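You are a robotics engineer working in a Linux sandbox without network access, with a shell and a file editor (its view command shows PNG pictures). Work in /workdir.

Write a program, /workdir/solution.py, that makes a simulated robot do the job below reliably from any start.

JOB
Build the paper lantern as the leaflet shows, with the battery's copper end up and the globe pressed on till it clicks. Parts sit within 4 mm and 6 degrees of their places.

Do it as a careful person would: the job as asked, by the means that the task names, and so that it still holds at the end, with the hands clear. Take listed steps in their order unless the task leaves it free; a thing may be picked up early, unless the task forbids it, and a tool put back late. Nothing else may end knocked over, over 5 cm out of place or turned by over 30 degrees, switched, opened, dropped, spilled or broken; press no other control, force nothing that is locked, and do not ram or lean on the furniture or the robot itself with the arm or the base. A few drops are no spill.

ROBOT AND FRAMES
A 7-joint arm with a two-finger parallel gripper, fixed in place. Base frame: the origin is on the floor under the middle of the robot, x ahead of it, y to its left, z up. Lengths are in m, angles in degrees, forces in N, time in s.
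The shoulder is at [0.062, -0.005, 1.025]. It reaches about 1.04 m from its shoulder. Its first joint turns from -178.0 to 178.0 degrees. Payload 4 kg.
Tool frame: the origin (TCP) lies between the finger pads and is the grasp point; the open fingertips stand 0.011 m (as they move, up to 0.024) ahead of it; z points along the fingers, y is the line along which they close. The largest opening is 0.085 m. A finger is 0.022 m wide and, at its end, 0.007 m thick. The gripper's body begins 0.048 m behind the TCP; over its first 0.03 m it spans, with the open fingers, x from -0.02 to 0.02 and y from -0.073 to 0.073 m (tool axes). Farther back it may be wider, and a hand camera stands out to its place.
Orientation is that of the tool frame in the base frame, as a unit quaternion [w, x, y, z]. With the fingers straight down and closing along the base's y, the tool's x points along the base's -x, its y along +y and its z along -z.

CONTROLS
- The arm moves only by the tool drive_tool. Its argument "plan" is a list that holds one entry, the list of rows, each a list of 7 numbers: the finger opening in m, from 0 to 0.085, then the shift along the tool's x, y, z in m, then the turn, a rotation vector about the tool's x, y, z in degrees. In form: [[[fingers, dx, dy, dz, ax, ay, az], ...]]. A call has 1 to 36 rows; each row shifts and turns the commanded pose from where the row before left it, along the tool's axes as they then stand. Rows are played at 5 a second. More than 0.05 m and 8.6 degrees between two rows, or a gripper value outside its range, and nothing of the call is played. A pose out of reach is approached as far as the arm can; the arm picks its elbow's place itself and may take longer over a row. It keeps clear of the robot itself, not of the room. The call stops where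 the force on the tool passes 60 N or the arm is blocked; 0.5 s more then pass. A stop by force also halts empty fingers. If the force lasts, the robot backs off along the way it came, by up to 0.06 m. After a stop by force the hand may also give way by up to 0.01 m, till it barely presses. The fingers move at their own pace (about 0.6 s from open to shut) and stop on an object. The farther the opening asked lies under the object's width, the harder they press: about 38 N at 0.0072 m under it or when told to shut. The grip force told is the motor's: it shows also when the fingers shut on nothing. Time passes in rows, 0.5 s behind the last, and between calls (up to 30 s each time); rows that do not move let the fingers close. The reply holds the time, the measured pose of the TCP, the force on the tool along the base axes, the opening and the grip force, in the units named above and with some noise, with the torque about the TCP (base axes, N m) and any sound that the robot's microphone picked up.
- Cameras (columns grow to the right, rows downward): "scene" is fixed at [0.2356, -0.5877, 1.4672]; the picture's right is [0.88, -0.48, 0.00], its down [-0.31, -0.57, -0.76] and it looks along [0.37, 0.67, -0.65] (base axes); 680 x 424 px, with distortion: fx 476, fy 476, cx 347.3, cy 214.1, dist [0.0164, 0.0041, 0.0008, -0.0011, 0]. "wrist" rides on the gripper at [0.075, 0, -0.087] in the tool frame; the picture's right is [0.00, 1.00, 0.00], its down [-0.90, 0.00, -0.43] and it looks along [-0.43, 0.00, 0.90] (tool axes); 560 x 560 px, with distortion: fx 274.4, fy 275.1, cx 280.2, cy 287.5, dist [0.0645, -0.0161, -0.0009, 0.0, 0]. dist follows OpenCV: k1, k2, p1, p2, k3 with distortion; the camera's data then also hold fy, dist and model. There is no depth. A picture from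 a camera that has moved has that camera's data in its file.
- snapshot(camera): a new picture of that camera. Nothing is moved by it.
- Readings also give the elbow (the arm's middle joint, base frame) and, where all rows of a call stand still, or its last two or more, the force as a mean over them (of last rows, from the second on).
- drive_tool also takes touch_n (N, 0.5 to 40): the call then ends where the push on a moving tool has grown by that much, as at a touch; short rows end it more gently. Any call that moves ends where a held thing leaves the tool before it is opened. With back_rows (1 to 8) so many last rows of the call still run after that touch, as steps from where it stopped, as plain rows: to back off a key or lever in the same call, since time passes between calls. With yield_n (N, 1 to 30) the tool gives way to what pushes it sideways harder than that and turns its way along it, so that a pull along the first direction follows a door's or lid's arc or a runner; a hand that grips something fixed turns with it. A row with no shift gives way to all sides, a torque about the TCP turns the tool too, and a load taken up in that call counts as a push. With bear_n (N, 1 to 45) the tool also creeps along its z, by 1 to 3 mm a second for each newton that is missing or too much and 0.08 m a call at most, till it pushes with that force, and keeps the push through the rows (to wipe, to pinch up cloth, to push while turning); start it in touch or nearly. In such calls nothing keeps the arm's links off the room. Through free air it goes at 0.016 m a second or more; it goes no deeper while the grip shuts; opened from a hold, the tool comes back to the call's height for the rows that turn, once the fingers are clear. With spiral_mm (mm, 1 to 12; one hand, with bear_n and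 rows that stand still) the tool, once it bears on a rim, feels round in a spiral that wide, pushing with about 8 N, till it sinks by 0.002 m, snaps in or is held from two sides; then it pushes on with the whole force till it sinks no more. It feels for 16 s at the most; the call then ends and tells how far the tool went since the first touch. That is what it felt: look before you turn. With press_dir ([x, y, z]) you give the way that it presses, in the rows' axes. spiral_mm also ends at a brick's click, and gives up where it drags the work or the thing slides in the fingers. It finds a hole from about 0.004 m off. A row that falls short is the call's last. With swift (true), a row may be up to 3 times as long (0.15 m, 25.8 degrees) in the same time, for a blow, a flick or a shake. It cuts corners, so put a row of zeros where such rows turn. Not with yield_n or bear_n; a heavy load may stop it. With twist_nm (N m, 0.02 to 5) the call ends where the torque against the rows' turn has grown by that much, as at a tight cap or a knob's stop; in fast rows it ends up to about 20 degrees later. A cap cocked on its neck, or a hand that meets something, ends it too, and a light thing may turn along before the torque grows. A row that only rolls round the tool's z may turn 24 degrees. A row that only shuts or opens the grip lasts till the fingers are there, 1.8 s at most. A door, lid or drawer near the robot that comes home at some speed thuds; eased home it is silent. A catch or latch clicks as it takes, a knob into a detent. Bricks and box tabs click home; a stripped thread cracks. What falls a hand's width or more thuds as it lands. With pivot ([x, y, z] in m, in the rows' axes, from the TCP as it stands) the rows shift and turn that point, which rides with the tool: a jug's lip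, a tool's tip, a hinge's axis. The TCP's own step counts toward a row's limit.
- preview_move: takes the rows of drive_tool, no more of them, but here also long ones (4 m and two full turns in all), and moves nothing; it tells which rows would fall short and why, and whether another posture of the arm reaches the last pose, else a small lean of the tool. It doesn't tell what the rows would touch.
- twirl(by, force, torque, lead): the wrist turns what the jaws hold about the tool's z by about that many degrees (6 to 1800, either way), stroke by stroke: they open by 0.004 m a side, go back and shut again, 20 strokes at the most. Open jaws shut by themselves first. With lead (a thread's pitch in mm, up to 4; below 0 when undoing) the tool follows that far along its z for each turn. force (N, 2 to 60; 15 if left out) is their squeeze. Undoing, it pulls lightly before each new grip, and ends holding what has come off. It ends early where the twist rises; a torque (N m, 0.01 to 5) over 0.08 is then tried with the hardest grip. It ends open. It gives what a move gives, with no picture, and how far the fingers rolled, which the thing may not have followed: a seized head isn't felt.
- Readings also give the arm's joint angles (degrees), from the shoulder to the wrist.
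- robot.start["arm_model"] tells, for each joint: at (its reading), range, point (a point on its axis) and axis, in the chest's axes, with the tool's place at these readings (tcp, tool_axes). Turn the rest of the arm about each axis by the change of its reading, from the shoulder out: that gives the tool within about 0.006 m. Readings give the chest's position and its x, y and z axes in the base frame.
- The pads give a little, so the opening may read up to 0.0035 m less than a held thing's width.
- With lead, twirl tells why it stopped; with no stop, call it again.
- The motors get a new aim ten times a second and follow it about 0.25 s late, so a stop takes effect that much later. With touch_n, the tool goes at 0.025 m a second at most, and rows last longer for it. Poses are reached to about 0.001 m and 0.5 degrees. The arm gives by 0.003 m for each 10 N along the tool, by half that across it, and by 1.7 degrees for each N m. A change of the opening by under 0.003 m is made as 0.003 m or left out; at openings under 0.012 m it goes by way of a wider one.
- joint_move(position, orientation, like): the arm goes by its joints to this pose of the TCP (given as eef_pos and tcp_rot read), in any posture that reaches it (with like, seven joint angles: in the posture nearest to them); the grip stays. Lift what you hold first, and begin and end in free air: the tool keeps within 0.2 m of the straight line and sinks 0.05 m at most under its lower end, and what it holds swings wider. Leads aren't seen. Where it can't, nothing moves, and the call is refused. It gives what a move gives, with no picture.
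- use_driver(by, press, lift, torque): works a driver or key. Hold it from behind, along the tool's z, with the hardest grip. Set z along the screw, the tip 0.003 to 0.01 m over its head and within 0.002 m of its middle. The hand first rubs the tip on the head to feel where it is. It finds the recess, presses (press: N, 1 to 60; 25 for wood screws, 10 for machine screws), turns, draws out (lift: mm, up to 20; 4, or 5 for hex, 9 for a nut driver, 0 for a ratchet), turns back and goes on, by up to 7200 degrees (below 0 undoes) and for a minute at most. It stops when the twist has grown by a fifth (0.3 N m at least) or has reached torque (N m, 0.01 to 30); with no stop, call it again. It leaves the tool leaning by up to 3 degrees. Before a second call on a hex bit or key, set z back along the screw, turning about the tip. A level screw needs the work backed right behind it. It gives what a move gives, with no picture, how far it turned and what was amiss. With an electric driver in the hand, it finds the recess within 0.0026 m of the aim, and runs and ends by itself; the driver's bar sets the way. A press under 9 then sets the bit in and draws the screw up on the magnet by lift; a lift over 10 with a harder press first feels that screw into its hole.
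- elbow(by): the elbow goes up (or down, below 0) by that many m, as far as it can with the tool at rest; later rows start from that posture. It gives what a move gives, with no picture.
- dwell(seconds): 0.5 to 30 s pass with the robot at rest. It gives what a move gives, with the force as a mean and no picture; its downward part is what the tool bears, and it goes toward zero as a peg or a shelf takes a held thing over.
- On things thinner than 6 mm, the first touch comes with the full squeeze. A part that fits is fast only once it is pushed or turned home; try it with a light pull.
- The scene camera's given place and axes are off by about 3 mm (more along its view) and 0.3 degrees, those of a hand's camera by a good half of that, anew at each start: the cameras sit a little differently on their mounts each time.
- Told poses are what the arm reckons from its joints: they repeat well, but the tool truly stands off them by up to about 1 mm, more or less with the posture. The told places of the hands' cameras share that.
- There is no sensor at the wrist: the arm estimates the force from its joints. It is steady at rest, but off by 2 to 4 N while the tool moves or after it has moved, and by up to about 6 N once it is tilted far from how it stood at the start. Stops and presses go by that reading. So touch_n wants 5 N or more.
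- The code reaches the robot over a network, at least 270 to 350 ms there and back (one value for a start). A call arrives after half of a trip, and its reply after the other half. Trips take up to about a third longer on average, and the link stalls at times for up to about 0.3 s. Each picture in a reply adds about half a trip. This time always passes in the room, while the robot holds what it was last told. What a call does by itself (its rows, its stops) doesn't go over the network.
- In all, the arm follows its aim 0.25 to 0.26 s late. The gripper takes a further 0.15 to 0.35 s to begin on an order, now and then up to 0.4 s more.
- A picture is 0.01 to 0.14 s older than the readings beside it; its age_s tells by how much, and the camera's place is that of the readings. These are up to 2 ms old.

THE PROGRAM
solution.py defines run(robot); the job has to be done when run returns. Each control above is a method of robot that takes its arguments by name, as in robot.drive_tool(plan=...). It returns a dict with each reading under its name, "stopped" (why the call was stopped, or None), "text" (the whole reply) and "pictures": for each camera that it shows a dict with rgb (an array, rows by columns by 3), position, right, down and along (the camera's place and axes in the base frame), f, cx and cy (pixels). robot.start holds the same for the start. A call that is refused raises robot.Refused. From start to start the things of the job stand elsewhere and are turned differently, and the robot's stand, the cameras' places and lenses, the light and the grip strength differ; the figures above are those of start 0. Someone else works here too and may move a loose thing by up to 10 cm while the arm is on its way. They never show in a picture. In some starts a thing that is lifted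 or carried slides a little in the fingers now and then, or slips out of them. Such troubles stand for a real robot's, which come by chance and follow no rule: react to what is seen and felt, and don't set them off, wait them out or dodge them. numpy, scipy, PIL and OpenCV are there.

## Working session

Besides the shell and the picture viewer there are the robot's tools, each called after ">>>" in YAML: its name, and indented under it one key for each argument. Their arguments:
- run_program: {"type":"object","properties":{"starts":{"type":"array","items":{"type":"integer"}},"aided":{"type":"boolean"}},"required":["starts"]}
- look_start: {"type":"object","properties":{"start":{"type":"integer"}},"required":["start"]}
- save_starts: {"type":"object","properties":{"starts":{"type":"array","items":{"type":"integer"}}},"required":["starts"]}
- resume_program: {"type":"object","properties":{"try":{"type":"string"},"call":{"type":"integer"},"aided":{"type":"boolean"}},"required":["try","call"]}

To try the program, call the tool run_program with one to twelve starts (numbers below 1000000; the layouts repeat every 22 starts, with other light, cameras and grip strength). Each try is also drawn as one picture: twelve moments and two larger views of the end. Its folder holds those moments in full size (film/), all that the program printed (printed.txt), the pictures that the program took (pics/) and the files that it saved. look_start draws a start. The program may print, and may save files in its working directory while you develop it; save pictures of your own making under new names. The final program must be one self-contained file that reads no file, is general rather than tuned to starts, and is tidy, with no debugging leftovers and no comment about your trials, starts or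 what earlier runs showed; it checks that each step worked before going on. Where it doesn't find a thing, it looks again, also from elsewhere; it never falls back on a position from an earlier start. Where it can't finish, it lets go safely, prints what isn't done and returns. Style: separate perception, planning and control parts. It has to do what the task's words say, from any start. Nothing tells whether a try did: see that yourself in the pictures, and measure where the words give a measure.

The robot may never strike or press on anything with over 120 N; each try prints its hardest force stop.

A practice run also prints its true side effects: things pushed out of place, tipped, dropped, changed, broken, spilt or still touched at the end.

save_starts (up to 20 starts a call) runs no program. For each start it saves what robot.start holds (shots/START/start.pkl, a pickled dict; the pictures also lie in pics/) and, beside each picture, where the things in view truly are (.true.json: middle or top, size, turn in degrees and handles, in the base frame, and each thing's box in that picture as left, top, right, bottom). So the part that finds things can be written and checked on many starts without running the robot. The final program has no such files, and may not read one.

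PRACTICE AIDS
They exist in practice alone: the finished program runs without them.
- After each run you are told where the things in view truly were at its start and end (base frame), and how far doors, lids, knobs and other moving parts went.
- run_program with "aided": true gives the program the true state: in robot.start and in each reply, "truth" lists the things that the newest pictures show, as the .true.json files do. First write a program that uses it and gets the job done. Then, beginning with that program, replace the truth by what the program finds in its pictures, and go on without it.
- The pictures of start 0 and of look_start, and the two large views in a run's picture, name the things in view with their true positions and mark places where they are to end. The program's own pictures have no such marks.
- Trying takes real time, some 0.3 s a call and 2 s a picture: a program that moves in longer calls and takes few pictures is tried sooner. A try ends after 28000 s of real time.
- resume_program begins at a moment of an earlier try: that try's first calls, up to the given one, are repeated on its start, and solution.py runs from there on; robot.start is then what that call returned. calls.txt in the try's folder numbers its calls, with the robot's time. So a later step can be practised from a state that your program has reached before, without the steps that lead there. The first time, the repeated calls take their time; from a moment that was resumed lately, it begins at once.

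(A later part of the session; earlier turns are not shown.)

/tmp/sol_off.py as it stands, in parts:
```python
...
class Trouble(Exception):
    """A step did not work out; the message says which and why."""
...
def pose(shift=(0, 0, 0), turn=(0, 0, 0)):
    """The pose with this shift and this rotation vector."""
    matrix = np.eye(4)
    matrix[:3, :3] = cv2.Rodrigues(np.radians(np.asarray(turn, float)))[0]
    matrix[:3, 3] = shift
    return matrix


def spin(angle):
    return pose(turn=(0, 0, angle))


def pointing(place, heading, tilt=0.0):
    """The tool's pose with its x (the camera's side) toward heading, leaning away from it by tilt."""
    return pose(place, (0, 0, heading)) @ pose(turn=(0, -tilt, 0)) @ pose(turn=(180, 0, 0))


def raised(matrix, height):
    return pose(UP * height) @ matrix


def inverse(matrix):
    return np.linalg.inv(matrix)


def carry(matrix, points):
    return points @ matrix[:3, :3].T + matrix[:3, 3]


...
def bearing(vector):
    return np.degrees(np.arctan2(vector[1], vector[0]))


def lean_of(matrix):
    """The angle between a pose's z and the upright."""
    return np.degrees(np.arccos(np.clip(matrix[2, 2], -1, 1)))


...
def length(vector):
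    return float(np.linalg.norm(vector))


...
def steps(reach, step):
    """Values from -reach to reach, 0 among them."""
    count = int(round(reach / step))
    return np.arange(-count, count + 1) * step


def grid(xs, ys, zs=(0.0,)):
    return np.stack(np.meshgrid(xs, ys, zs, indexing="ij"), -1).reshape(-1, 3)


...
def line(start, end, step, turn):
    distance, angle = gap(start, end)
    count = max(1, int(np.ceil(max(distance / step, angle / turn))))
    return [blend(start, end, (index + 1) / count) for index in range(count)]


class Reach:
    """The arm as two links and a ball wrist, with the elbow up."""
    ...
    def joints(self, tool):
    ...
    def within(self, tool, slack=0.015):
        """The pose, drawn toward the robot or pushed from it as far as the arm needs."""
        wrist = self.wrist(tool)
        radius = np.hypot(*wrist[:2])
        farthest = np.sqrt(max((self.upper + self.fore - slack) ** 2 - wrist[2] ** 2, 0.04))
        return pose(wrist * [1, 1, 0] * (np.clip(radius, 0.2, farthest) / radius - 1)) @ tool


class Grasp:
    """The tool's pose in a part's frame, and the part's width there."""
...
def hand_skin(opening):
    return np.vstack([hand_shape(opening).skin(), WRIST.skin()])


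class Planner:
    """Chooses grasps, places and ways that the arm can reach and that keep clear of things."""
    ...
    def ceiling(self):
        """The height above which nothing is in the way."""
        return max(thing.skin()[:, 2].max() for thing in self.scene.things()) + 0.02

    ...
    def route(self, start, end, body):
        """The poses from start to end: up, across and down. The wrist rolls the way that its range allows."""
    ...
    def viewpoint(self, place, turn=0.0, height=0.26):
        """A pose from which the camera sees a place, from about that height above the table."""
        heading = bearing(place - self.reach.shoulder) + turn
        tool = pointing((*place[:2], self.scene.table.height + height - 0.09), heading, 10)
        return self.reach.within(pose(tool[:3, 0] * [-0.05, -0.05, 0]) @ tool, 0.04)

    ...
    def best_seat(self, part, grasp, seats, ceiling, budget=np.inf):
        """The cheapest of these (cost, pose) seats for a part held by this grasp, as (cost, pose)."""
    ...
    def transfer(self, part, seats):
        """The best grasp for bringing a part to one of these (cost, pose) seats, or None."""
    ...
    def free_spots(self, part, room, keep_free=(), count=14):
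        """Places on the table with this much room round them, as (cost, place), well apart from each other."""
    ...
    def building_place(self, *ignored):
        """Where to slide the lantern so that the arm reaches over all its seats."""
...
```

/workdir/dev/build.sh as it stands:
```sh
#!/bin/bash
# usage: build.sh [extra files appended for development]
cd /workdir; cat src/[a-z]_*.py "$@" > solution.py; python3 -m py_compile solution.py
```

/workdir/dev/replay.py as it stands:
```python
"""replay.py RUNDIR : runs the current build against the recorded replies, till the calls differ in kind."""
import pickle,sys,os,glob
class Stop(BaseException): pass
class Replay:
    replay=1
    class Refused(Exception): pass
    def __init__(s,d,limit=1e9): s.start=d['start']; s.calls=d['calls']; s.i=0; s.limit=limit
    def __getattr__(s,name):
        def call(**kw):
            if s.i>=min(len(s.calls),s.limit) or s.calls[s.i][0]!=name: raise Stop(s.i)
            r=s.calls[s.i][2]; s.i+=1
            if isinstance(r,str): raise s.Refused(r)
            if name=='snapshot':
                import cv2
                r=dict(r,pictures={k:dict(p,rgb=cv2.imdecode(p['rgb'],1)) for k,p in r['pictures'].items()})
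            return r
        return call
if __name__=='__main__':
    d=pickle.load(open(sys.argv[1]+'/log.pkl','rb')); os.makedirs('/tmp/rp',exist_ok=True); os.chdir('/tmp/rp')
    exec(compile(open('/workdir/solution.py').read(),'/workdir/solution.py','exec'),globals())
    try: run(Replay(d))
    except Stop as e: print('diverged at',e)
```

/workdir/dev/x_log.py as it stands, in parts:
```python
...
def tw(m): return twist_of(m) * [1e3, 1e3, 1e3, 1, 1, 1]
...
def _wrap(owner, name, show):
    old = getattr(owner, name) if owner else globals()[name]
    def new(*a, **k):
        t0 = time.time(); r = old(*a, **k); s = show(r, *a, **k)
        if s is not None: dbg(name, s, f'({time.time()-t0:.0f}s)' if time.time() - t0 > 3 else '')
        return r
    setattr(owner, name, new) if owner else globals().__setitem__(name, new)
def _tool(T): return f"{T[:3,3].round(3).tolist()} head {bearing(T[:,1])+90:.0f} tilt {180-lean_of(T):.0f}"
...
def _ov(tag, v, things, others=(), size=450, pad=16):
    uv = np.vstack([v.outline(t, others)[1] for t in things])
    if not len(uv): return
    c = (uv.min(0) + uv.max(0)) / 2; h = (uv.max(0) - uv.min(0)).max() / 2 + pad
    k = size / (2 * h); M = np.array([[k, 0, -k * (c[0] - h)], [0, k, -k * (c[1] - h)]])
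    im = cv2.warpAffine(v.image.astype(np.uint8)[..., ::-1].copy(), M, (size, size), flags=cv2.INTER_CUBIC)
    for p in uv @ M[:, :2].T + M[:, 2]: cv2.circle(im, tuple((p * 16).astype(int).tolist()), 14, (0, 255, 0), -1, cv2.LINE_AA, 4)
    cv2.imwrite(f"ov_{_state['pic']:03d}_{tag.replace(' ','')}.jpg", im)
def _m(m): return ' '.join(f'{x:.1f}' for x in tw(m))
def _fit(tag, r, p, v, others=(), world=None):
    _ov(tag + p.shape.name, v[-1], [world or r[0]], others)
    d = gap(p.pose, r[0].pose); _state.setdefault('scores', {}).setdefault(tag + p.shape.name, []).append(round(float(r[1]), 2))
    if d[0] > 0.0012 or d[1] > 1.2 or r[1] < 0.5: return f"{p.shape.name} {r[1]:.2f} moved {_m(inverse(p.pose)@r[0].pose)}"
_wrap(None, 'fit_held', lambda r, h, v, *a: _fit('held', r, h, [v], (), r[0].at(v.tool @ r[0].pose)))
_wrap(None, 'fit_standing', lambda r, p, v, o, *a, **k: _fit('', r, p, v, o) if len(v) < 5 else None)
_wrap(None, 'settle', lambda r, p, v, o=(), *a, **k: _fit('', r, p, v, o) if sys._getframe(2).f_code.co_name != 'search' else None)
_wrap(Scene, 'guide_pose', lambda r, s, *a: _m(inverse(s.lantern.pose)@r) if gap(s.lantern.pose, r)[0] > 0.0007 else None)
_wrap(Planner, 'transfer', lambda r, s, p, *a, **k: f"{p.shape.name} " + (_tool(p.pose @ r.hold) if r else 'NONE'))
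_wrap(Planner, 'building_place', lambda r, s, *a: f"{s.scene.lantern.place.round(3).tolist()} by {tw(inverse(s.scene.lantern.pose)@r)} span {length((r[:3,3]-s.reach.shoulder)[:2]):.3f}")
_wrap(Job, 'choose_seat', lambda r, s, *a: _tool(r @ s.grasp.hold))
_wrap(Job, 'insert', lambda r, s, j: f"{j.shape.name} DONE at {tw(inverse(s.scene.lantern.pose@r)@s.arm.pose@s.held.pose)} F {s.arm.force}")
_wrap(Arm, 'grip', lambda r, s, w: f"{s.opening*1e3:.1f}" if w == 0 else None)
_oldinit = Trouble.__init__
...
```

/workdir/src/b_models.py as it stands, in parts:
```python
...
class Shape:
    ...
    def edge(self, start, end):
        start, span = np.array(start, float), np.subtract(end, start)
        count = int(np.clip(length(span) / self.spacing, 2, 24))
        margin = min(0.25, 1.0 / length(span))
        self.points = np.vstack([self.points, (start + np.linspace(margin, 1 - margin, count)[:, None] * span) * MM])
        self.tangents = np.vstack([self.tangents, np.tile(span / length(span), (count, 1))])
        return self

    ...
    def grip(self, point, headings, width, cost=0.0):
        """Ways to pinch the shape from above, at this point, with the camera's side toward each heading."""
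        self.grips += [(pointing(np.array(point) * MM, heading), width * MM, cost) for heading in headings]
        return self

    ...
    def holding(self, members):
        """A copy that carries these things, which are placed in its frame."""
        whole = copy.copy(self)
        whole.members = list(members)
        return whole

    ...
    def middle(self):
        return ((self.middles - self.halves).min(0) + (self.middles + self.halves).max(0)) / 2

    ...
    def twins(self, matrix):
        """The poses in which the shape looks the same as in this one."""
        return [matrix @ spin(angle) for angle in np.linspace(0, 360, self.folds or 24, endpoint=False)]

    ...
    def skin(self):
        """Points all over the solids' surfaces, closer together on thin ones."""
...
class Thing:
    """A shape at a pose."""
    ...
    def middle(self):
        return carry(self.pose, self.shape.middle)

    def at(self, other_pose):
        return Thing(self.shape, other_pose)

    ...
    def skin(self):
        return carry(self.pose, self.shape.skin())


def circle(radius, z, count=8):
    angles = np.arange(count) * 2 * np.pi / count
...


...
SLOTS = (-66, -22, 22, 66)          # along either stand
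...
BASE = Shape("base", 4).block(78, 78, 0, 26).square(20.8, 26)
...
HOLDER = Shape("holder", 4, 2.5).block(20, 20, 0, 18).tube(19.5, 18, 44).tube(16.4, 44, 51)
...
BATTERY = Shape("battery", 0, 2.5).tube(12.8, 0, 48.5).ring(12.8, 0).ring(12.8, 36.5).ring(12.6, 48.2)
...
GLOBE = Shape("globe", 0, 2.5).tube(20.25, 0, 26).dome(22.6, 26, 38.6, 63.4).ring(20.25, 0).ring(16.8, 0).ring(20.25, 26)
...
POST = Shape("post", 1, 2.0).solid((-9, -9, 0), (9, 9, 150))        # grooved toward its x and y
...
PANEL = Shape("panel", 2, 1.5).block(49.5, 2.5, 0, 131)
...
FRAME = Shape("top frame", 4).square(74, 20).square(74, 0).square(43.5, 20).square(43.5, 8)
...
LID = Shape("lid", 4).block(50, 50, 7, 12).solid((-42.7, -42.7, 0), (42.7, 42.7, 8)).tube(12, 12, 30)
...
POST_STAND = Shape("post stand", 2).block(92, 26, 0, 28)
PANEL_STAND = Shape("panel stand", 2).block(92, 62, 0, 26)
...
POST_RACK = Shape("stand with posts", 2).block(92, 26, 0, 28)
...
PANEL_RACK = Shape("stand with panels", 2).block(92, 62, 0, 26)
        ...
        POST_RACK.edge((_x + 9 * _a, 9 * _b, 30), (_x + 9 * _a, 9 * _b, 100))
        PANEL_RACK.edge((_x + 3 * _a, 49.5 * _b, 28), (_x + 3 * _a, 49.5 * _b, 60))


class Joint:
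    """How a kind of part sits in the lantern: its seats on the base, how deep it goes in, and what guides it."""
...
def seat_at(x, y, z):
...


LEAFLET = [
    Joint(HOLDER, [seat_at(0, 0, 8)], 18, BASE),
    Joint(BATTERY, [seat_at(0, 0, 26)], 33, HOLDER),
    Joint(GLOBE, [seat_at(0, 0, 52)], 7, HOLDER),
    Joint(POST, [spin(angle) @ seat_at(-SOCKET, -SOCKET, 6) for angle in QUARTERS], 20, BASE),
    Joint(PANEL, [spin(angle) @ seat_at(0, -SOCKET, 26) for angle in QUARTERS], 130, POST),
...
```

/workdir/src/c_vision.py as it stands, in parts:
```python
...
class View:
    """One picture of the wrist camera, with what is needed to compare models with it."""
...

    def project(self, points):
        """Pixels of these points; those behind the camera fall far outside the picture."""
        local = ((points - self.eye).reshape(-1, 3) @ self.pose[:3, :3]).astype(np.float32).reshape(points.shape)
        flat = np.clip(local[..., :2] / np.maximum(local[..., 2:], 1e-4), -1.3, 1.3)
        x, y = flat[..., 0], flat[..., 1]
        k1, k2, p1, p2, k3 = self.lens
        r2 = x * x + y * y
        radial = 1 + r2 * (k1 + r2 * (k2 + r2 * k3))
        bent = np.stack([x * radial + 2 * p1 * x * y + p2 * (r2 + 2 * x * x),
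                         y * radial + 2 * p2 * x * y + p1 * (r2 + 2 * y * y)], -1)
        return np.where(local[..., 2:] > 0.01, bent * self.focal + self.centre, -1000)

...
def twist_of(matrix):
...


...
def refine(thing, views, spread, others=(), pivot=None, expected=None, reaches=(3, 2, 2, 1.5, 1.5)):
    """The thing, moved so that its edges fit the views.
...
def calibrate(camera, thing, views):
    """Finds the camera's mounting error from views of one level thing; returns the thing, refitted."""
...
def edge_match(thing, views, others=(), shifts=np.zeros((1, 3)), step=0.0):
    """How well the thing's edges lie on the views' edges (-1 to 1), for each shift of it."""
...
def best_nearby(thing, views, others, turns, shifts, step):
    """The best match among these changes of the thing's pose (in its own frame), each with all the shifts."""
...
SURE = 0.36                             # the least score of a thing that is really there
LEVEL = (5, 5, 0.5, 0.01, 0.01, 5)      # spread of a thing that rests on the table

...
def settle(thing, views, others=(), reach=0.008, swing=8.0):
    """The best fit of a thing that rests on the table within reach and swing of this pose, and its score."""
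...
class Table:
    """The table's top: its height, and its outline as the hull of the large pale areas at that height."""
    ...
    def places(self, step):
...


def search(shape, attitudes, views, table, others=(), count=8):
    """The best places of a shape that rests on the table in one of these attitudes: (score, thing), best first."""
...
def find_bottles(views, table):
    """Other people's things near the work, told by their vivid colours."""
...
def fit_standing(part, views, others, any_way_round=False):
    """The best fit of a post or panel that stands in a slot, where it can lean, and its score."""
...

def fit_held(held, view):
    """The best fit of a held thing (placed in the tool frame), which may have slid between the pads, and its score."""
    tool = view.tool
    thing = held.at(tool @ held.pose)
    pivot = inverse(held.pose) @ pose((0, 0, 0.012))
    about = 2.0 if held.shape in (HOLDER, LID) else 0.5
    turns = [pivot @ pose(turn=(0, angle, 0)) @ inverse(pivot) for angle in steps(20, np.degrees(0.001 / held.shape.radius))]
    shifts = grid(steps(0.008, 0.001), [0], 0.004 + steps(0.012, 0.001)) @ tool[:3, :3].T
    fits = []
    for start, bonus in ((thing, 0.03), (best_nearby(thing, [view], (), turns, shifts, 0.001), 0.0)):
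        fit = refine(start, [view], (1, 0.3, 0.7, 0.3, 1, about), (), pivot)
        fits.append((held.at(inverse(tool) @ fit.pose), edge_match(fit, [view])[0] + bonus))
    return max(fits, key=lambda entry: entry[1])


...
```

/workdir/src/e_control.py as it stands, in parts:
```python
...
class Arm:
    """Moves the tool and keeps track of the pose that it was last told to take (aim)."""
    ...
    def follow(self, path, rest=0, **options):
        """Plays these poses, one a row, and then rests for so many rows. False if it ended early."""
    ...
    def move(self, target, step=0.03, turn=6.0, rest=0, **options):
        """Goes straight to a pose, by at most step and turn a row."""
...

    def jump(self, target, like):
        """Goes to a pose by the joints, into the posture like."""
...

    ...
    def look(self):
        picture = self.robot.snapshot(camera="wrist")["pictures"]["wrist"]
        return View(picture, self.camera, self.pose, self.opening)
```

>>> resume_program:
  try: "010_start22"
  call: 111
  aided: true

```text
start 22: the program ran to its end; ended at 278 s after 15 calls; force stops 0; side effects: none; picture: runs/011_start22/film.png
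truly, at the start (base frame, m): lantern base middle [0.677, 0.039, 0.753], turned -171.0 degrees; lamp holder middle [0.749, 0.217, 0.765], turned 1.0 degrees; battery middle [0.636, -0.119, 0.765], turned -127.0 degrees; grooved post middle [0.519, 0.292, 0.821], turned 89.0 degrees; paper panel middle [0.644, 0.323, 0.811], turned -8.0 degrees; grooved post middle [0.518, 0.248, 0.821], turned 179.0 degrees; paper panel middle [0.639, 0.286, 0.811], turned -8.0 degrees; grooved post middle [0.517, 0.204, 0.821], turned 89.0 degrees; paper panel middle [0.632, 0.236, 0.811], turned -8.0 degrees; grooved post middle [0.516, 0.16, 0.821], turned 179.0 degrees; paper panel middle [0.626, 0.192, 0.811], turned -8.0 degrees; top frame middle [0.702, -0.24, 0.75], turned -81.0 degrees; lantern lid middle [0.539, -0.174, 0.755], turned 4.0 degrees; lamp globe middle [0.503, 0.052, 0.763], turned -146.0 degrees; pink conditioner bottle middle [0.53, -0.395, 0.798], turned -96.0 degrees; blue shampoo bottle middle [0.615, -0.44, 0.798], turned -85.0 degrees
truly, at the end (base frame, m): lantern base middle [0.62, 0.03, 0.753], turned -171.0 degrees; lamp holder middle [0.619, 0.03, 0.773], turned 9.0 degrees; grooved post middle [0.519, 0.292, 0.821], turned 89.0 degrees; paper panel middle [0.644, 0.323, 0.811], turned -8.0 degrees; grooved post middle [0.518, 0.248, 0.821], turned 179.0 degrees; paper panel middle [0.639, 0.286, 0.811], turned -8.0 degrees; grooved post middle [0.517, 0.204, 0.821], turned 89.0 degrees; paper panel middle [0.632, 0.236, 0.811], turned -8.0 degrees; grooved post middle [0.516, 0.16, 0.821], turned 179.0 degrees; paper panel middle [0.626, 0.192, 0.811], turned -8.0 degrees; top frame middle [0.702, -0.24, 0.75], turned -81.0 degrees;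 lantern lid middle [0.539, -0.174, 0.755], turned 4.0 degrees; lamp globe middle [0.619, 0.03, 0.824], turned -156.0 degrees; post stand middle [0.518, 0.226, 0.754], turned -91.0 degrees; panel stand middle [0.636, 0.261, 0.753], turned -98.0 degrees; lantern leaflet middle [0.96, -0.046, 0.873], turned -86.0 degrees
257.2 [0.6159, 0.0278, 0.857] [0.4, -1.6, -0.4] 0.0448 | chest axes: [[1.0, 0.0, 0.0], [0.0, 1.0, 0.0], [0.0, 0.0, 1.0]] []
260.1 [0.6163, 0.028, 0.8524] [-0.5, -1.1, 0.5] 0.0448 | stopped in row 10: the force on the tool changed by as much as was asked; the commanded pose now lies on the row's line, as far along as the tool got []
261.7 [0.6166, 0.0279, 0.8523] [-1.0, -1.1, 3.6] 0.0448 | chest axes: [[1.0, 0.0, 0.0001], [0.0, 1.0, 0.0], [-0.0001, 0.0, 1.0]] []
263.3 [0.6166, 0.0279, 0.8523] [-0.8, -0.7, 6.1] 0.0448 | chest axes: [[1.0, 0.0, 0.0001], [0.0, 1.0, 0.0], [-0.0001, 0.0, 1.0]] []
264.9 [0.6168, 0.0279, 0.8522] [-1.6, -0.7, 9.3] 0.0448 | chest axes: [[1.0, 0.0, 0.0002], [0.0, 1.0, 0.0], [-0.0002, 0.0, 1.0]] []
266.5 [0.6169, 0.0277, 0.8522] [-3.0, -0.9, 12.5] 0.0448 | chest axes: [[1.0, 0.0, 0.0003], [0.0, 1.0, 0.0], [-0.0003, 0.0, 1.0]] []
268.1 [0.617, 0.0278, 0.8521] [-3.8, -1.8, 15.7] 0.0448 | chest axes: [[1.0, 0.0, 0.0004], [0.0, 1.0, 0.0], [-0.0004, 0.0, 1.0]] []
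269.8 [0.6172, 0.0277, 0.8521] [-3.7, -1.5, 18.8] 0.0448 | chest axes: [[1.0, 0.0, 0.0005], [0.0, 1.0, 0.0], [-0.0005, 0.0, 1.0]] []
271.4 [0.6172, 0.0277, 0.8514] [-4.9, -1.4, 20.9] 0.0448 | chest axes: [[1.0, 0.0, 0.0005], [0.0, 1.0, 0.0], [-0.0005, 0.0, 1.0]] []
273.0 [0.6171, 0.0279, 0.8439] [0.0, -0.7, 12.1] 0.0448 | chest axes: [[1.0, 0.0, 0.0002], [0.0, 1.0, 0.0], [-0.0002, 0.0, 1.0]] / heard: snap []
275.8 [0.6167, 0.0281, 0.8429] [-0.1, -0.5, 0.5] 0.06 | chest axes: [[1.0, 0.0, 0.0], [0.0, 1.0, 0.0], [0.0, 0.0, 1.0]] []
277.2 [0.6162, 0.0281, 0.8968] [0.1, -0.9, -0.3] 0.06 |  []
```

```bash
cd /workdir && python3 - <<'EOF'
import re
def sub(path, old, new):
    s=open(path).read(); assert s.count(old)==1,(path,old,s.count(old)); open(path,'w').write(s.replace(old,new))
# ---- vision
p='src/c_vision.py'
s=open(p).read()
i=s.index('def fit_held'); 
s=s[:i]+'''def fit_held(held, expected, view):
    """The best fit of a held thing (placed in the tool frame), its score, and whether it has slid between the pads."""
    tool = view.tool
    thing = held.at(tool @ held.pose)
    pivot = inverse(held.pose) @ pose((0, 0, 0.012))
    spread = (1, 0.3, 0.4, 0.3, 1, 2.0 if held.shape in (HOLDER, LID) else 0.5)
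    turns = [pivot @ pose(turn=(0, angle, 0)) @ inverse(pivot) for angle in steps(20, np.degrees(0.001 / held.shape.radius))]
    shifts = grid(steps(0.008, 0.001), [0], 0.004 + steps(0.012, 0.001)) @ tool[:3, :3].T
    firm = refine(thing, [view], spread, (), pivot, tool @ expected)
    slid = refine(best_nearby(thing, [view], (), turns, shifts, 0.001), [view], (2, 0.3, 2, 0.3, 3, spread[5]), (), pivot)
    firm_score, slid_score = edge_match(firm, [view])[0], edge_match(slid, [view])[0]
    has_slid = slid_score > firm_score + 0.06
    return held.at(inverse(tool) @ (slid if has_slid else firm).pose), slid_score if has_slid else firm_score, has_slid


class Member(Thing):
    """A part in the lantern, placed in the base's frame: where it is (pose) and where it belongs (seat)."""

    def __init__(self, shape, seat):
        super().__init__(shape, seat)
        self.seat = seat


class Scene:
    """What is known to be where: the lantern as far as it is built, the loose parts and the things to keep off."""

    def __init__(self, table, base):
        self.table, self.lantern, self.loose, self.stands, self.bottles = table, base, [], [], []
        base.shape = BASE.holding([])

    def things(self, *without):
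        return [thing for thing in (self.lantern, *self.loose, *self.stands, *self.bottles) if thing not in without]

    def waiting(self, shape):
        return [part for part in self.loose if part.shape is shape]

    def built(self, shape):
        return [member for member in self.lantern.shape.members if member.shape is shape]

    def lacking(self, held=None):
        """The kinds of parts of which one is neither in the lantern, nor in the hand, nor known to lie anywhere."""
        return [joint.shape for joint in LEAFLET if len(joint.seats) > len(self.built(joint.shape))
                + len(self.waiting(joint.shape)) + (held is not None and held.shape is joint.shape)]

    def update(self, views, held=None):
        """Checks all things against views of the whole table, and searches for those that are not where they were."""
        self.bottles = find_bottles(views, self.table)
        if not self.confirm_lantern(views):
            score, found = search(self.lantern.shape, BASE.rests, views, self.table)[0]
            if score < SURE:
                return
            self.lantern.pose = min(BASE.twins(found.pose), key=lambda twin: gap(twin, self.lantern.pose)[1])
        self.stands = [stand for stand in self.stands if self.confirm(stand, views)]
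        self.loose = [part for part in self.loose if self.confirm(part, views)]
        for shape in (FRAME, LID, PANEL, POST, HOLDER, GLOBE, BATTERY):
            if shape in self.lacking(held):
                self.seek(shape, views)

    def seek(self, shape, views):
        """Searches the table for a kind of part and notes what it finds."""
        stand, rack, turn = RACKS.get(shape, (None, None, 0))
        if stand and not any(thing.shape is stand for thing in self.stands):
            score, thing = search(rack, rack.rests, views, self.table, self.things())[0]
            if score > SURE:
                self.stands.append(Thing(stand, thing.pose))
                parts = [Thing(shape, thing.pose @ seat_at(x, 0, 6) @ spin(turn)) for x in SLOTS]
                self.loose += parts
                self.loose = [part for part in self.loose if part not in parts or self.confirm(part, views, True)]
        else:
            score, thing = search(shape, shape.rests, views, self.table, self.things())[0]
            if score > SURE:
                self.loose.append(thing)

    def confirm(self, part, views, any_way_round=False):
        """Refits a loose thing near where it was. False if it is not there."""
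        if part.shape in (POST, PANEL) and lean_of(part.pose) < 10:
            fit, score = fit_standing(part, views, self.things(part), any_way_round)
        else:
            fit, score = settle(part, views, self.things(part))
        if score > SURE:
            part.pose = fit.pose
        return score > SURE

    def confirm_lantern(self, views):
        fit, score = settle(self.lantern, views, self.things(self.lantern), 0.006, 4)
        if score > SURE:
            self.lantern.pose = fit.pose
        return score > SURE

    def confirm_member(self, member, views):
        """Refits a part in the lantern. False if it is not seen to sit in its place."""
        base = self.lantern.pose
        others = [Thing(BASE.holding(m for m in self.lantern.shape.members if m is not member), base), *self.things(self.lantern)]
        fit = refine(member.at(base @ member.pose), views, (0.5, 0.5, 0.3, 0.3, 0.3, 1), others, expected=base @ member.seat)
        distance, angle = gap(base @ member.seat, fit.pose)
        seated = edge_match(fit, views, others)[0] > SURE and distance < 0.003 and angle < 4
        if seated:
            member.pose = inverse(base) @ fit.pose
        return seated

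    def guides(self, joint, seat):
        """The parts in the lantern that guide another one into this seat."""
        return [member for member in self.built(joint.guide) if length((member.seat - seat)[:2, 3]) < 0.09]

    def mouth(self, joint, seat):
        """The seat in the base frame, shifted and turned as far as the tops of its guides are off their places."""
        guides = self.guides(joint, seat)
        if not guides:
            return self.lantern.pose @ seat
        rim = circle(joint.guide.halves[:, 0].max(), 2 * joint.guide.middle[2])
        due, true = (np.vstack([carry(at, rim) for at in poses]) @ [1, 1j, 0]
                     for poses in ([guide.seat for guide in guides], [guide.pose for guide in guides]))
        turn = np.angle(np.vdot(due - due.mean(), true - true.mean()))
        shift = true.mean() - due.mean() * np.exp(1j * turn)
        return self.lantern.pose @ pose((shift.real, shift.imag, 0), (0, 0, np.degrees(turn))) @ seat


'''
s=s.replace("LEVEL = (5, 5, 0.5,","LEVEL = (5, 5, 0.3,")
s=s.replace('''    def project(self, points):''','''    def cover(self, held):
        """Takes note of a held thing, which hides what is behind it."""
        self.fingers = self.fingers.holding([held])

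    def project(self, points):''')
open(p,'w').write(s)
# ---- models
p='src/b_models.py'
sub(p,'''        PANEL_RACK.edge((_x + 3 * _a, 49.5 * _b, 28), (_x + 3 * _a, 49.5 * _b, 60))
''','''        PANEL_RACK.edge((_x + 3 * _a, 49.5 * _b, 28), (_x + 3 * _a, 49.5 * _b, 60))
RACKS = {POST: (POST_STAND, POST_RACK, 0), PANEL: (PANEL_STAND, PANEL_RACK, 90)}
''')
sub(p,"Joint(GLOBE, [seat_at(0, 0, 52)], 7, HOLDER)","Joint(GLOBE, [seat_at(0, 0, 52)], 8, HOLDER)")
# ---- control
p='src/e_control.py'
sub(p,'''        picture = self.robot.snapshot(camera="wrist")["pictures"]["wrist"]
        return View(picture, self.camera, self.pose, self.opening)
''','''        picture = self.robot.snapshot(camera="wrist")["pictures"]["wrist"]
        return View(picture, self.camera, self.pose, self.opening)

    def anchor(self):
        """Takes the pose that the free tool has come to rest in for its aim, since the two drift apart."""
        self.aim = self.pose.copy()

    @property
    def lag(self):
        """How far the tool stands above its aim, held up by what it bears on."""
        return self.pose[2, 3] - self.aim[2, 3]

    @property
    def clicked(self):
        return any(sound in self.text.partition("heard:")[2] for sound in ("snap", "click"))

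''')
EOF
cat > src/f_job.py <<'EOF'
# ======================================================================================
# The job
# ======================================================================================

OVERVIEW = [((0.43, 0.33, 1.12), 20, 10), ((0.56, 0.26, 1.08), 35, 22), ((0.58, 0.04, 1.08), 0, 22),
            ((0.54, -0.18, 1.08), -30, 20), ((0.38, -0.18, 1.12), -10, 8), ((0.38, 0.05, 1.12), 0, 5)]
SECOND_LOOK = [((0.52, 0.36, 1.08), -50, 5), ((0.66, 0.20, 1.08), -40, 12), ((0.68, -0.02, 1.08), 50, 12),
               ((0.64, -0.22, 1.08), 40, 10), ((0.48, -0.32, 1.08), 30, 5), ((0.46, 0.0, 1.08), 0, -8)]
ROUGH_TABLE = 0.74
HOPS = [(0, 0)] + [(radius * np.cos(angle), radius * np.sin(angle))
                   for radius in (0.9 * MM, 1.8 * MM) for angle in np.radians([0, 180, 90, 270, 45, 225, 135, 315])]


class Job:
    """Builds the lantern step by step, looking before and after each."""

    def __init__(self, robot):
        self.arm, self.reach = Arm(robot), Reach(robot.start)
        self.scene = self.planner = None
        self.held = self.grasp = None       # the part in the fingers, placed in the tool frame, and how it was taken

    # ---- looking ----

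    def survey(self):
        """Finds the table and the base, calibrates the camera on the base, and finds all the other things."""
        arm, views = self.arm, []
        for place, heading, tilt in OVERVIEW:
            tool = pointing(place, heading, tilt)
            if not views:
                arm.jump(tool, self.reach.joints(tool))
            arm.move(tool, 0.04, 7, rest=3)
            views.append(arm.look())
        table = Table(views, ROUGH_TABLE)
        score, base = search(BASE, BASE.rests, views, table)[0]
        if score < SURE:
            raise Trouble("the base is not to be seen")
        self.scene = Scene(table, base)
        self.planner = Planner(self.reach, self.scene)
        for turn, tilt, height in ((-135, -10, 0.95), (-45, 25, 0.96), (45, 10, 0.98), (135, -10, 1.0)):
            tool = pointing((*base.place[:2], height), bearing(base.place - self.reach.shoulder) + turn, tilt)
            if turn == -135:
                arm.move(pointing((0.5, 0, 1.05), -80), 0.04, 8)
            arm.move(self.reach.within(tool, 0.03), 0.04, 8, rest=4)
            views.append(arm.look())
        base.pose = calibrate(arm.camera, base, views).pose
        self.scene.table = Table(views, base.place[2])
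        self.take_stock(views)

    def take_stock(self, views=None):
        """Looks over the whole table, and again from elsewhere while a part is missing."""
        views = views or self.look_from(pointing(*station) for station in OVERVIEW)
        self.scene.update(views, self.held)
        if self.scene.lacking(self.held):
            views += self.look_from(pointing(*station) for station in SECOND_LOOK)
            self.scene.update(views, self.held)

    def look(self):
        """Takes a picture, and notes how the held part now lies in the fingers."""
        self.arm.anchor()
        view = self.arm.look()
        if self.held:
            self.check_grip()
            fit, score, has_slid = fit_held(self.held, inverse(self.grasp.hold), view)
            if score > SURE:
                self.held = fit
                if has_slid:
                    self.grasp.hold = inverse(fit.pose)
            view.cover(self.held)
        return view

    def look_from(self, tools):
        views = []
        for tool in tools:
            self.travel(self.reach.within(tool))
            views.append(self.look())
        return views

    def look_at(self, place, turns, height=0.3):
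        return self.look_from(self.planner.viewpoint(place, turn, height) for turn in turns)

    def check_grip(self):
        if self.arm.opening < self.grasp.width - 0.0042:
            name, self.held = self.held.shape.name, None
            raise Trouble(f"the {name} is not in the fingers")

    # ---- moving ----

    def travel(self, target):
        body = hand_skin(round(max(self.arm.opening, self.arm.width), 3))
        if self.held:
            body = np.vstack([body, self.held.skin()])
        arrived = self.arm.follow(self.planner.route(self.arm.aim, target, body), rest=3)
        if self.held:
            self.check_grip()
        if not arrived:
            raise Trouble("the arm did not get to where it was going")

    def close_in(self, thing, hold, opening, confirm):
        """Brings the open fingers round a thing, looking from above it and again before they shut."""
        arm = self.arm
        arm.grip(opening)
        self.travel(self.reach.within(raised(thing.pose @ hold, 0.04)))
        if not confirm([self.look()]):
            raise Trouble(f"the {thing.shape.name} is no longer where it was")
        arm.move(self.reach.within(raised(thing.pose @ hold, 0.036)), rest=1)
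        if not arm.move(thing.pose @ hold, 0.005, rest=2, touch_n=9):
            arm.move(raised(arm.aim, 0.02), 0.01)
            raise Trouble(f"the fingers met something on the way to the {thing.shape.name}")
        if not confirm([self.look()]):
            raise Trouble(f"the {thing.shape.name} is no longer where it was")
        if gap(arm.aim, thing.pose @ hold)[0] > 0.0008:
            arm.move(thing.pose @ hold, 0.002, 2, rest=2)

    def take(self, part, grasp):
        """Picks up a loose part."""
        arm = self.arm
        self.close_in(part, grasp.hold, grasp.opening, lambda views: self.scene.confirm(part, views))
        arm.grip(0.0)
        off = twist_of(inverse(part.pose @ grasp.hold) @ arm.pose) * [1, 0, 1, 0, 1, 0]     # the pads centre the rest
        grasp.hold = grasp.hold @ pose(off[:3], off[3:])
        self.held, self.grasp = part.at(inverse(grasp.hold)), grasp
        self.scene.loose.remove(part)
        self.check_grip()
        arm.move(self.reach.within(raised(arm.aim, 0.03)), 0.008, rest=2)
        self.look()

    def release(self, opening):
        self.arm.grip(opening)
        self.held = None
        self.arm.move(self.reach.within(raised(self.arm.aim, 0.04)), 0.01, rest=2)

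    def choose_seat(self, seats):
        grasp = Grasp(inverse(self.held.pose), self.grasp.width)
        seat = self.planner.best_seat(self.held, grasp, seats, self.planner.ceiling())[1]
        if seat is None:
            raise Trouble(f"the {self.held.shape.name} cannot be put in place as it is held")
        return seat

    def set_down(self, seats):
        """Puts the held part on the table at one of these (cost, pose) seats."""
        seat = self.choose_seat(seats)
        self.travel(raised(seat @ inverse(self.held.pose), 0.02))
        self.look()
        tool = seat @ inverse(self.held.pose)
        self.arm.move(raised(tool, 0.005), 0.005)
        self.arm.move(raised(tool, -0.004), 0.001, touch_n=5)
        part = self.held.at(seat)
        self.release(self.grasp.opening)
        self.scene.loose.append(part)
        if not self.scene.confirm(part, [self.look()]):
            raise Trouble(f"the {part.shape.name} did not stay where it was put")

    def stand_up(self, part):
        """Sets a part upright on a free spot, off the base's way to the building place."""
        lantern = self.scene.lantern
        way = [lantern.at(step) for step in line(lantern.pose, self.planner.building_place(part), 0.02, 10)]
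        seats = [(cost, twin) for cost, place in self.planner.free_spots(part, 0.045, way)
                 for twin in part.shape.twins(pose(place))]
        grasp = self.planner.transfer(part, seats)
        if grasp is None:
            raise Trouble(f"there is no way to stand the {part.shape.name} up")
        self.take(part, grasp)
        self.set_down(seats)

    def draw_near(self):
        """Slides the base, by the holder in its socket, to where the arm reaches over it."""
        arm, scene, holder = self.arm, self.scene, self.scene.built(HOLDER)[0]
        target = self.planner.building_place()
        if gap(target, scene.lantern.pose)[0] < 0.012:
            return
        grasp = self.planner.transfer(holder.at(scene.lantern.pose @ holder.pose), [(0, target @ holder.pose)])
        if grasp is None:
            raise Trouble("the base is out of reach")
        hold = holder.pose @ grasp.hold
        self.close_in(scene.lantern, hold, grasp.opening, scene.confirm_lantern)
        arm.grip(0.0)
        arm.move(target @ hold, 0.005, 2, rest=2, touch_n=20)
        reached = arm.pose @ inverse(hold)
        scene.lantern.pose = pose((*reached[:2, 3], scene.table.height), (0, 0, bearing(reached[:, 0])))
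        self.release(grasp.opening)
        self.inspect(holder)

    # ---- building ----

    def open_seats(self, joint):
        """The seats of this kind of part that are still empty, in the base frame, with all their equal turns."""
        taken = [member.seat[:3, 3] for member in self.scene.built(joint.shape)]
        return [(0.0, twin) for seat in joint.seats if all(length(seat[:3, 3] - place) > 0.01 for place in taken)
                for twin in joint.shape.twins(self.scene.lantern.pose @ seat)]

    def line_up(self, joint, seat, hop):
        """Brings the held part just over its seat by sight; returns the tool's pose with the part seated."""
        arm, scene = self.arm, self.scene
        for _ in range(4):
            view = self.look()
            if not scene.confirm_lantern([view]):
                raise Trouble("the lantern is no longer where it was")
            if joint.guide is POST:
                for post in scene.guides(joint, seat):
                    scene.confirm_member(post, [view])
            tool = scene.mouth(joint, seat) @ inverse(self.held.pose)
            tool = pose(spin(bearing(tool[:, 1]) + 90)[:3, :2] @ hop) @ tool
            distance, angle = gap(arm.aim, raised(tool, joint.depth + 0.005))
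            if distance < 0.0015 and angle < 0.7:
                break
            arm.move(raised(tool, joint.depth + 0.005), 0.004, 2, rest=3)
        arm.move(raised(tool, joint.depth + 0.0025), 0.002, rest=3)
        arm.anchor()
        return tool

    def lower(self, joint, tool):
        """Lets the lined-up part down into its seat. False if it is held up on the way."""
        arm = self.arm
        arm.move(raised(tool, joint.depth + 0.001), rest=1)
        for height, step in ((joint.depth - 0.004, 0.001), (joint.depth - 0.012, 0.002), (0.003, 0.004)):
            if 0.002 < height < arm.aim[2, 3] - tool[2, 3] - 0.001:
                if not arm.move(raised(tool, height), step, rest=2, touch_n=7) or arm.lag > 0.0015:
                    return False
        arm.move(raised(tool, -0.003), 0.001, rest=2, touch_n=7)
        return arm.pose[2, 3] - tool[2, 3] < 0.0025

    def press(self, tool):
        """Pushes the lined-up globe down, harder and harder. False if it does not click."""
        arm = self.arm
        for depth in np.arange(-0.004, 0.026, 0.003):
            arm.move(raised(tool, -depth), 0.001, rest=2)
            if arm.clicked or arm.force[2] > 38:
                break
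        return arm.clicked

    def insert(self, joint):
        """Puts the held part into an empty seat, trying a little to each side if it meets the rim."""
        arm, lantern = self.arm, self.scene.lantern
        seat = inverse(lantern.pose) @ self.choose_seat(self.open_seats(joint))
        self.travel(self.reach.within(raised(lantern.pose @ seat @ inverse(self.held.pose), joint.depth + 0.018)))
        for hop in HOPS:
            tool = self.line_up(joint, seat, hop)
            if self.press(tool) if joint.shape is GLOBE else self.lower(joint, tool):
                arm.move(raised(arm.aim, max(0.0, arm.lag - 0.001)), 0.004, rest=1)
                return seat
            arm.move(raised(tool, joint.depth + 0.005), 0.005, rest=3)
        raise Trouble(f"the {joint.shape.name} does not go in")

    def inspect(self, member):
        """Checks by sight that a part sits in its place, looking again from the sides if need be."""
        scene, views = self.scene, [self.look()]
        for turns in ((), (-60, 60)):
            views += self.look_at(scene.lantern.place, turns, 0.34)
            if scene.confirm_lantern(views) and scene.confirm_member(member, views):
                return
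        raise Trouble(f"the {member.shape.name} is not seen in its place")

    def fetch(self, joint):
        """Picks up a part of this kind in such a way that it can go into one of its seats."""
        scene = self.scene
        if not scene.waiting(joint.shape):
            raise Trouble(f"the {joint.shape.name} is not to be found")
        part = min(scene.waiting(joint.shape), key=lambda thing: length(thing.place - self.reach.shoulder))
        if joint.shape is GLOBE and lean_of(part.pose) > 10:
            self.stand_up(part)
            part = scene.waiting(GLOBE)[0]
        if joint.shape is GLOBE:
            self.draw_near()
        if joint.shape is POST:
            scene.confirm(part, self.look_at(part.place, (-50, 50), 0.3), any_way_round=True)
        grasp = self.planner.transfer(part, self.open_seats(joint))
        if grasp is None:
            raise Trouble(f"there is no way to bring the {part.shape.name} to its seat")
        self.take(part, grasp)

    def mount(self, joint):
        if not self.held:
            self.fetch(joint)
        member = Member(joint.shape, self.insert(joint))
        self.release(self.grasp.opening)
        self.scene.lantern.shape.members.append(member)
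        self.inspect(member)

    def build(self):
        self.survey()
        setbacks = 0
        for joint in LEAFLET:
            while self.open_seats(joint):
                try:
                    self.mount(joint)
                except Trouble:
                    setbacks += 1
                    if setbacks > 3:
                        raise
                    self.take_stock()
        self.look_at(self.scene.lantern.place, (-50, 50), 0.38)


def run(robot):
    job = Job(robot)
    try:
        job.build()
    except (Trouble, robot.Refused) as trouble:
        print("Not done:", trouble)
EOF
python3 - <<'EOF'
p='/workdir/dev/x_log.py'
s=open(p).read()
s=s.replace("_wrap(None, 'fit_held', lambda r, h, v, *a: _fit('held', r, h, [v], (), r[0].at(v.tool @ r[0].pose)))","_wrap(None, 'fit_held', lambda r, h, e, v, *a: (_fit('held', r, h, [v], (), r[0].at(v.tool @ r[0].pose)) or '') + ' SLID' * int(r[2]) or None)")
s=s.replace("_wrap(Scene, 'guide_pose', lambda r, s, *a: _m(inverse(s.lantern.pose)@r) if gap(s.lantern.pose, r)[0] > 0.0007 else None)",
"""def _member(r, s, m, v):
    rest = Thing(BASE.holding(x for x in s.lantern.shape.members if x is not m), s.lantern.pose); t = m.at(s.lantern.pose @ m.pose)
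    caller = sys._getframe(2).f_code.co_name
    if caller != 'line_up' or not r:
        _ov('member' + m.shape.name, v[-1], [t], [rest])
        return f"{m.shape.name} {r} {edge_match(t, v, [rest])[0]:.2f} {_m(inverse(m.seat) @ m.pose)}"
_wrap(Scene, 'confirm_member', _member)
_wrap(Job, 'lower', lambda r, s, j, t: f"{j.shape.name} {r} at {_m(inverse(t) @ s.arm.pose)} F {s.arm.force}")
_wrap(Job, 'press', lambda r, s, t: f"{r} at {_m(inverse(t) @ s.arm.pose)} F {s.arm.force}")""")
s=s.replace("_wrap(Job, 'insert', lambda r, s, j: f\"{j.shape.name} DONE at {tw(inverse(s.scene.lantern.pose@r)@s.arm.pose@s.held.pose)} F {s.arm.force}\")\n","")
s=s.replace("_tool(r @ s.grasp.hold)","_tool(r @ inverse(s.held.pose))")
s=s.replace("""_wrap(None, 'fit_standing', lambda r, p, v, o, *a, **k: _fit('', r, p, v, o) if len(v) < 5 else None)""","""_wrap(None, 'fit_standing', lambda r, p, v, o, *a, **k: _fit('', r, p, v, o) if len(v) < 5 or r[1] < 0.45 else None)""")
open(p,'w').write(s)
EOF
dev/build.sh dev/x_log.py && timeout 500 python3 dev/replay.py runs/010_start22; cat /tmp/rp/dbg.txt | cut -c1-170 | tail -22
```

```text
diverged at 30
[13 t24 p6] search base [0.74] [0.6756, 0.0373, 0.7406] lean 0 
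[22 t46 p10] calibrate [-1.04 -0.62  0.86  0.   -0.   -0.03] z 0.7389 [0.79] 
[22 t46 p10] find_bottles [[0.617, -0.43], [0.533, -0.409], [0.525, -0.489], [0.53, -0.37]] 
[22 t46 p10] search top frame [0.76] [0.7015, -0.2396, 0.7392] lean 0 
[22 t46 p10] search lid [0.77] [0.5389, -0.1734, 0.7392] lean 0 
[22 t46 p10] search stand with panels [0.53] [0.6349, 0.261, 0.7388] lean 0 
[22 t46 p10] search stand with posts [0.65] [0.5171, 0.2263, 0.7392] lean 0 
[22 t46 p10] search holder [0.69] [0.7487, 0.2169, 0.7394] lean 0 
[22 t46 p10] search globe [0.69, 0.3, 0.13] [0.5266, 0.033, 0.7678] lean 100 (4s)
[22 t46 p10] search battery [0.71] [0.635, -0.1183, 0.7391] lean 0 
[22 t46 p10] transfer holder [0.748, 0.217, 0.786] head 0 tilt 5 
[30 t84 p12] grip 37.2 
[30 t84 p12] end 23 {'base': 0.79, 'holder': 0.79}
```

>>> run_program:
  starts: [22,23]
  aided: true

```text
start 22: the program ran to its end; ended at 1131 s after 572 calls; force stops 0; side effects: none; picture: runs/012_start22/film.png
truly, at the start (base frame, m): lantern base middle [0.677, 0.039, 0.753], turned -171.0 degrees; lamp holder middle [0.749, 0.217, 0.765], turned 1.0 degrees; battery middle [0.636, -0.119, 0.765], turned -127.0 degrees; grooved post middle [0.519, 0.292, 0.821], turned 89.0 degrees; paper panel middle [0.644, 0.323, 0.811], turned -8.0 degrees; grooved post middle [0.518, 0.248, 0.821], turned 179.0 degrees; paper panel middle [0.639, 0.286, 0.811], turned -8.0 degrees; grooved post middle [0.517, 0.204, 0.821], turned 89.0 degrees; paper panel middle [0.632, 0.236, 0.811], turned -8.0 degrees; grooved post middle [0.516, 0.16, 0.821], turned 179.0 degrees; paper panel middle [0.626, 0.192, 0.811], turned -8.0 degrees; top frame middle [0.702, -0.24, 0.75], turned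 -81.0 degrees; lantern lid middle [0.539, -0.174, 0.755], turned 4.0 degrees; lamp globe middle [0.503, 0.052, 0.763], turned -146.0 degrees; pink conditioner bottle middle [0.53, -0.395, 0.798], turned -96.0 degrees; blue shampoo bottle middle [0.615, -0.44, 0.798], turned -85.0 degrees
truly, at the end (base frame, m): lantern base middle [0.619, 0.03, 0.753], turned -171.0 degrees; grooved post middle [0.556, 0.075, 0.823], turned -81.0 degrees; paper panel middle [0.61, 0.083, 0.831], turned 9.0 degrees; grooved post middle [0.574, -0.033, 0.823], turned 9.0 degrees; paper panel middle [0.564, 0.021, 0.831], turned -81.0 degrees; grooved post middle [0.665, 0.093, 0.823], turned -170.0 degrees; top frame middle [0.619, 0.03, 0.899], turned 100.0 degrees; lantern lid middle [0.618, 0.029, 0.917], turned -80.0 degrees; post stand middle [0.517, 0.226, 0.754], turned -91.0 degrees; panel stand middle [0.636, 0.261, 0.753], turned -98.0 degrees; lantern leaflet middle [0.96, -0.046, 0.873], turned -86.0 degrees

start 23: the program ran to its end; ended at 394 s after 153 calls; force stops 0; side effects: none; picture: runs/012_start23/film.png
truly, at the start (base frame, m): lantern base middle [0.681, 0.0, 0.753], turned -90.0 degrees; lamp holder middle [0.554, -0.195, 0.765], turned -16.0 degrees; battery middle [0.526, 0.021, 0.765], turned -16.0 degrees; grooved post middle [0.457, 0.256, 0.821], turned 98.0 degrees; paper panel middle [0.665, 0.278, 0.811], turned -3.0 degrees; grooved post middle [0.463, 0.213, 0.821], turned -172.0 degrees; paper panel middle [0.663, 0.241, 0.811], turned -3.0 degrees; grooved post middle [0.469, 0.169, 0.821], turned 98.0 degrees; paper panel middle [0.661, 0.19, 0.811], turned -3.0 degrees; grooved post middle [0.475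, 0.125, 0.821], turned -172.0 degrees; paper panel middle [0.659, 0.146, 0.811], turned -3.0 degrees; top frame middle [0.712, -0.301, 0.75], turned 7.0 degrees; lantern lid middle [0.479, -0.322, 0.755], turned -173.0 degrees; lamp globe middle [0.49, -0.066, 0.763], turned -38.0 degrees; post stand middle [0.466, 0.191, 0.754], turned -82.0 degrees; panel stand middle [0.662, 0.215, 0.753], turned -93.0 degrees
truly, at the end (base frame, m): lantern base middle [0.681, 0.0, 0.753], turned -90.0 degrees; lamp holder middle [0.681, 0.0, 0.773], turned -91.0 degrees; battery middle [0.681, 0.0, 0.791], turned -45.0 degrees; grooved post middle [0.457, 0.256, 0.821], turned 98.0 degrees; paper panel middle [0.665, 0.278, 0.811], turned -3.0 degrees; grooved post middle [0.463, 0.213, 0.821], turned -172.0 degrees; paper panel middle [0.663, 0.241, 0.811], turned -3.0 degrees; grooved post middle [0.469, 0.169, 0.821], turned 98.0 degrees; paper panel middle [0.661, 0.19, 0.811], turned -3.0 degrees; grooved post middle [0.475, 0.125, 0.821], turned -172.0 degrees; paper panel middle [0.659, 0.146, 0.811], turned -3.0 degrees; top frame middle [0.712, -0.301, 0.75], turned 7.0 degrees; lantern lid middle [0.479, -0.322, 0.755], turned -173.0 degrees; lamp globe middle [0.537, -0.176, 0.771], turned 174.0 degrees; lantern leaflet middle [0.955, -0.081, 0.873], turned -93.0 degrees
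Not done: the arm did not get to where it was going
```

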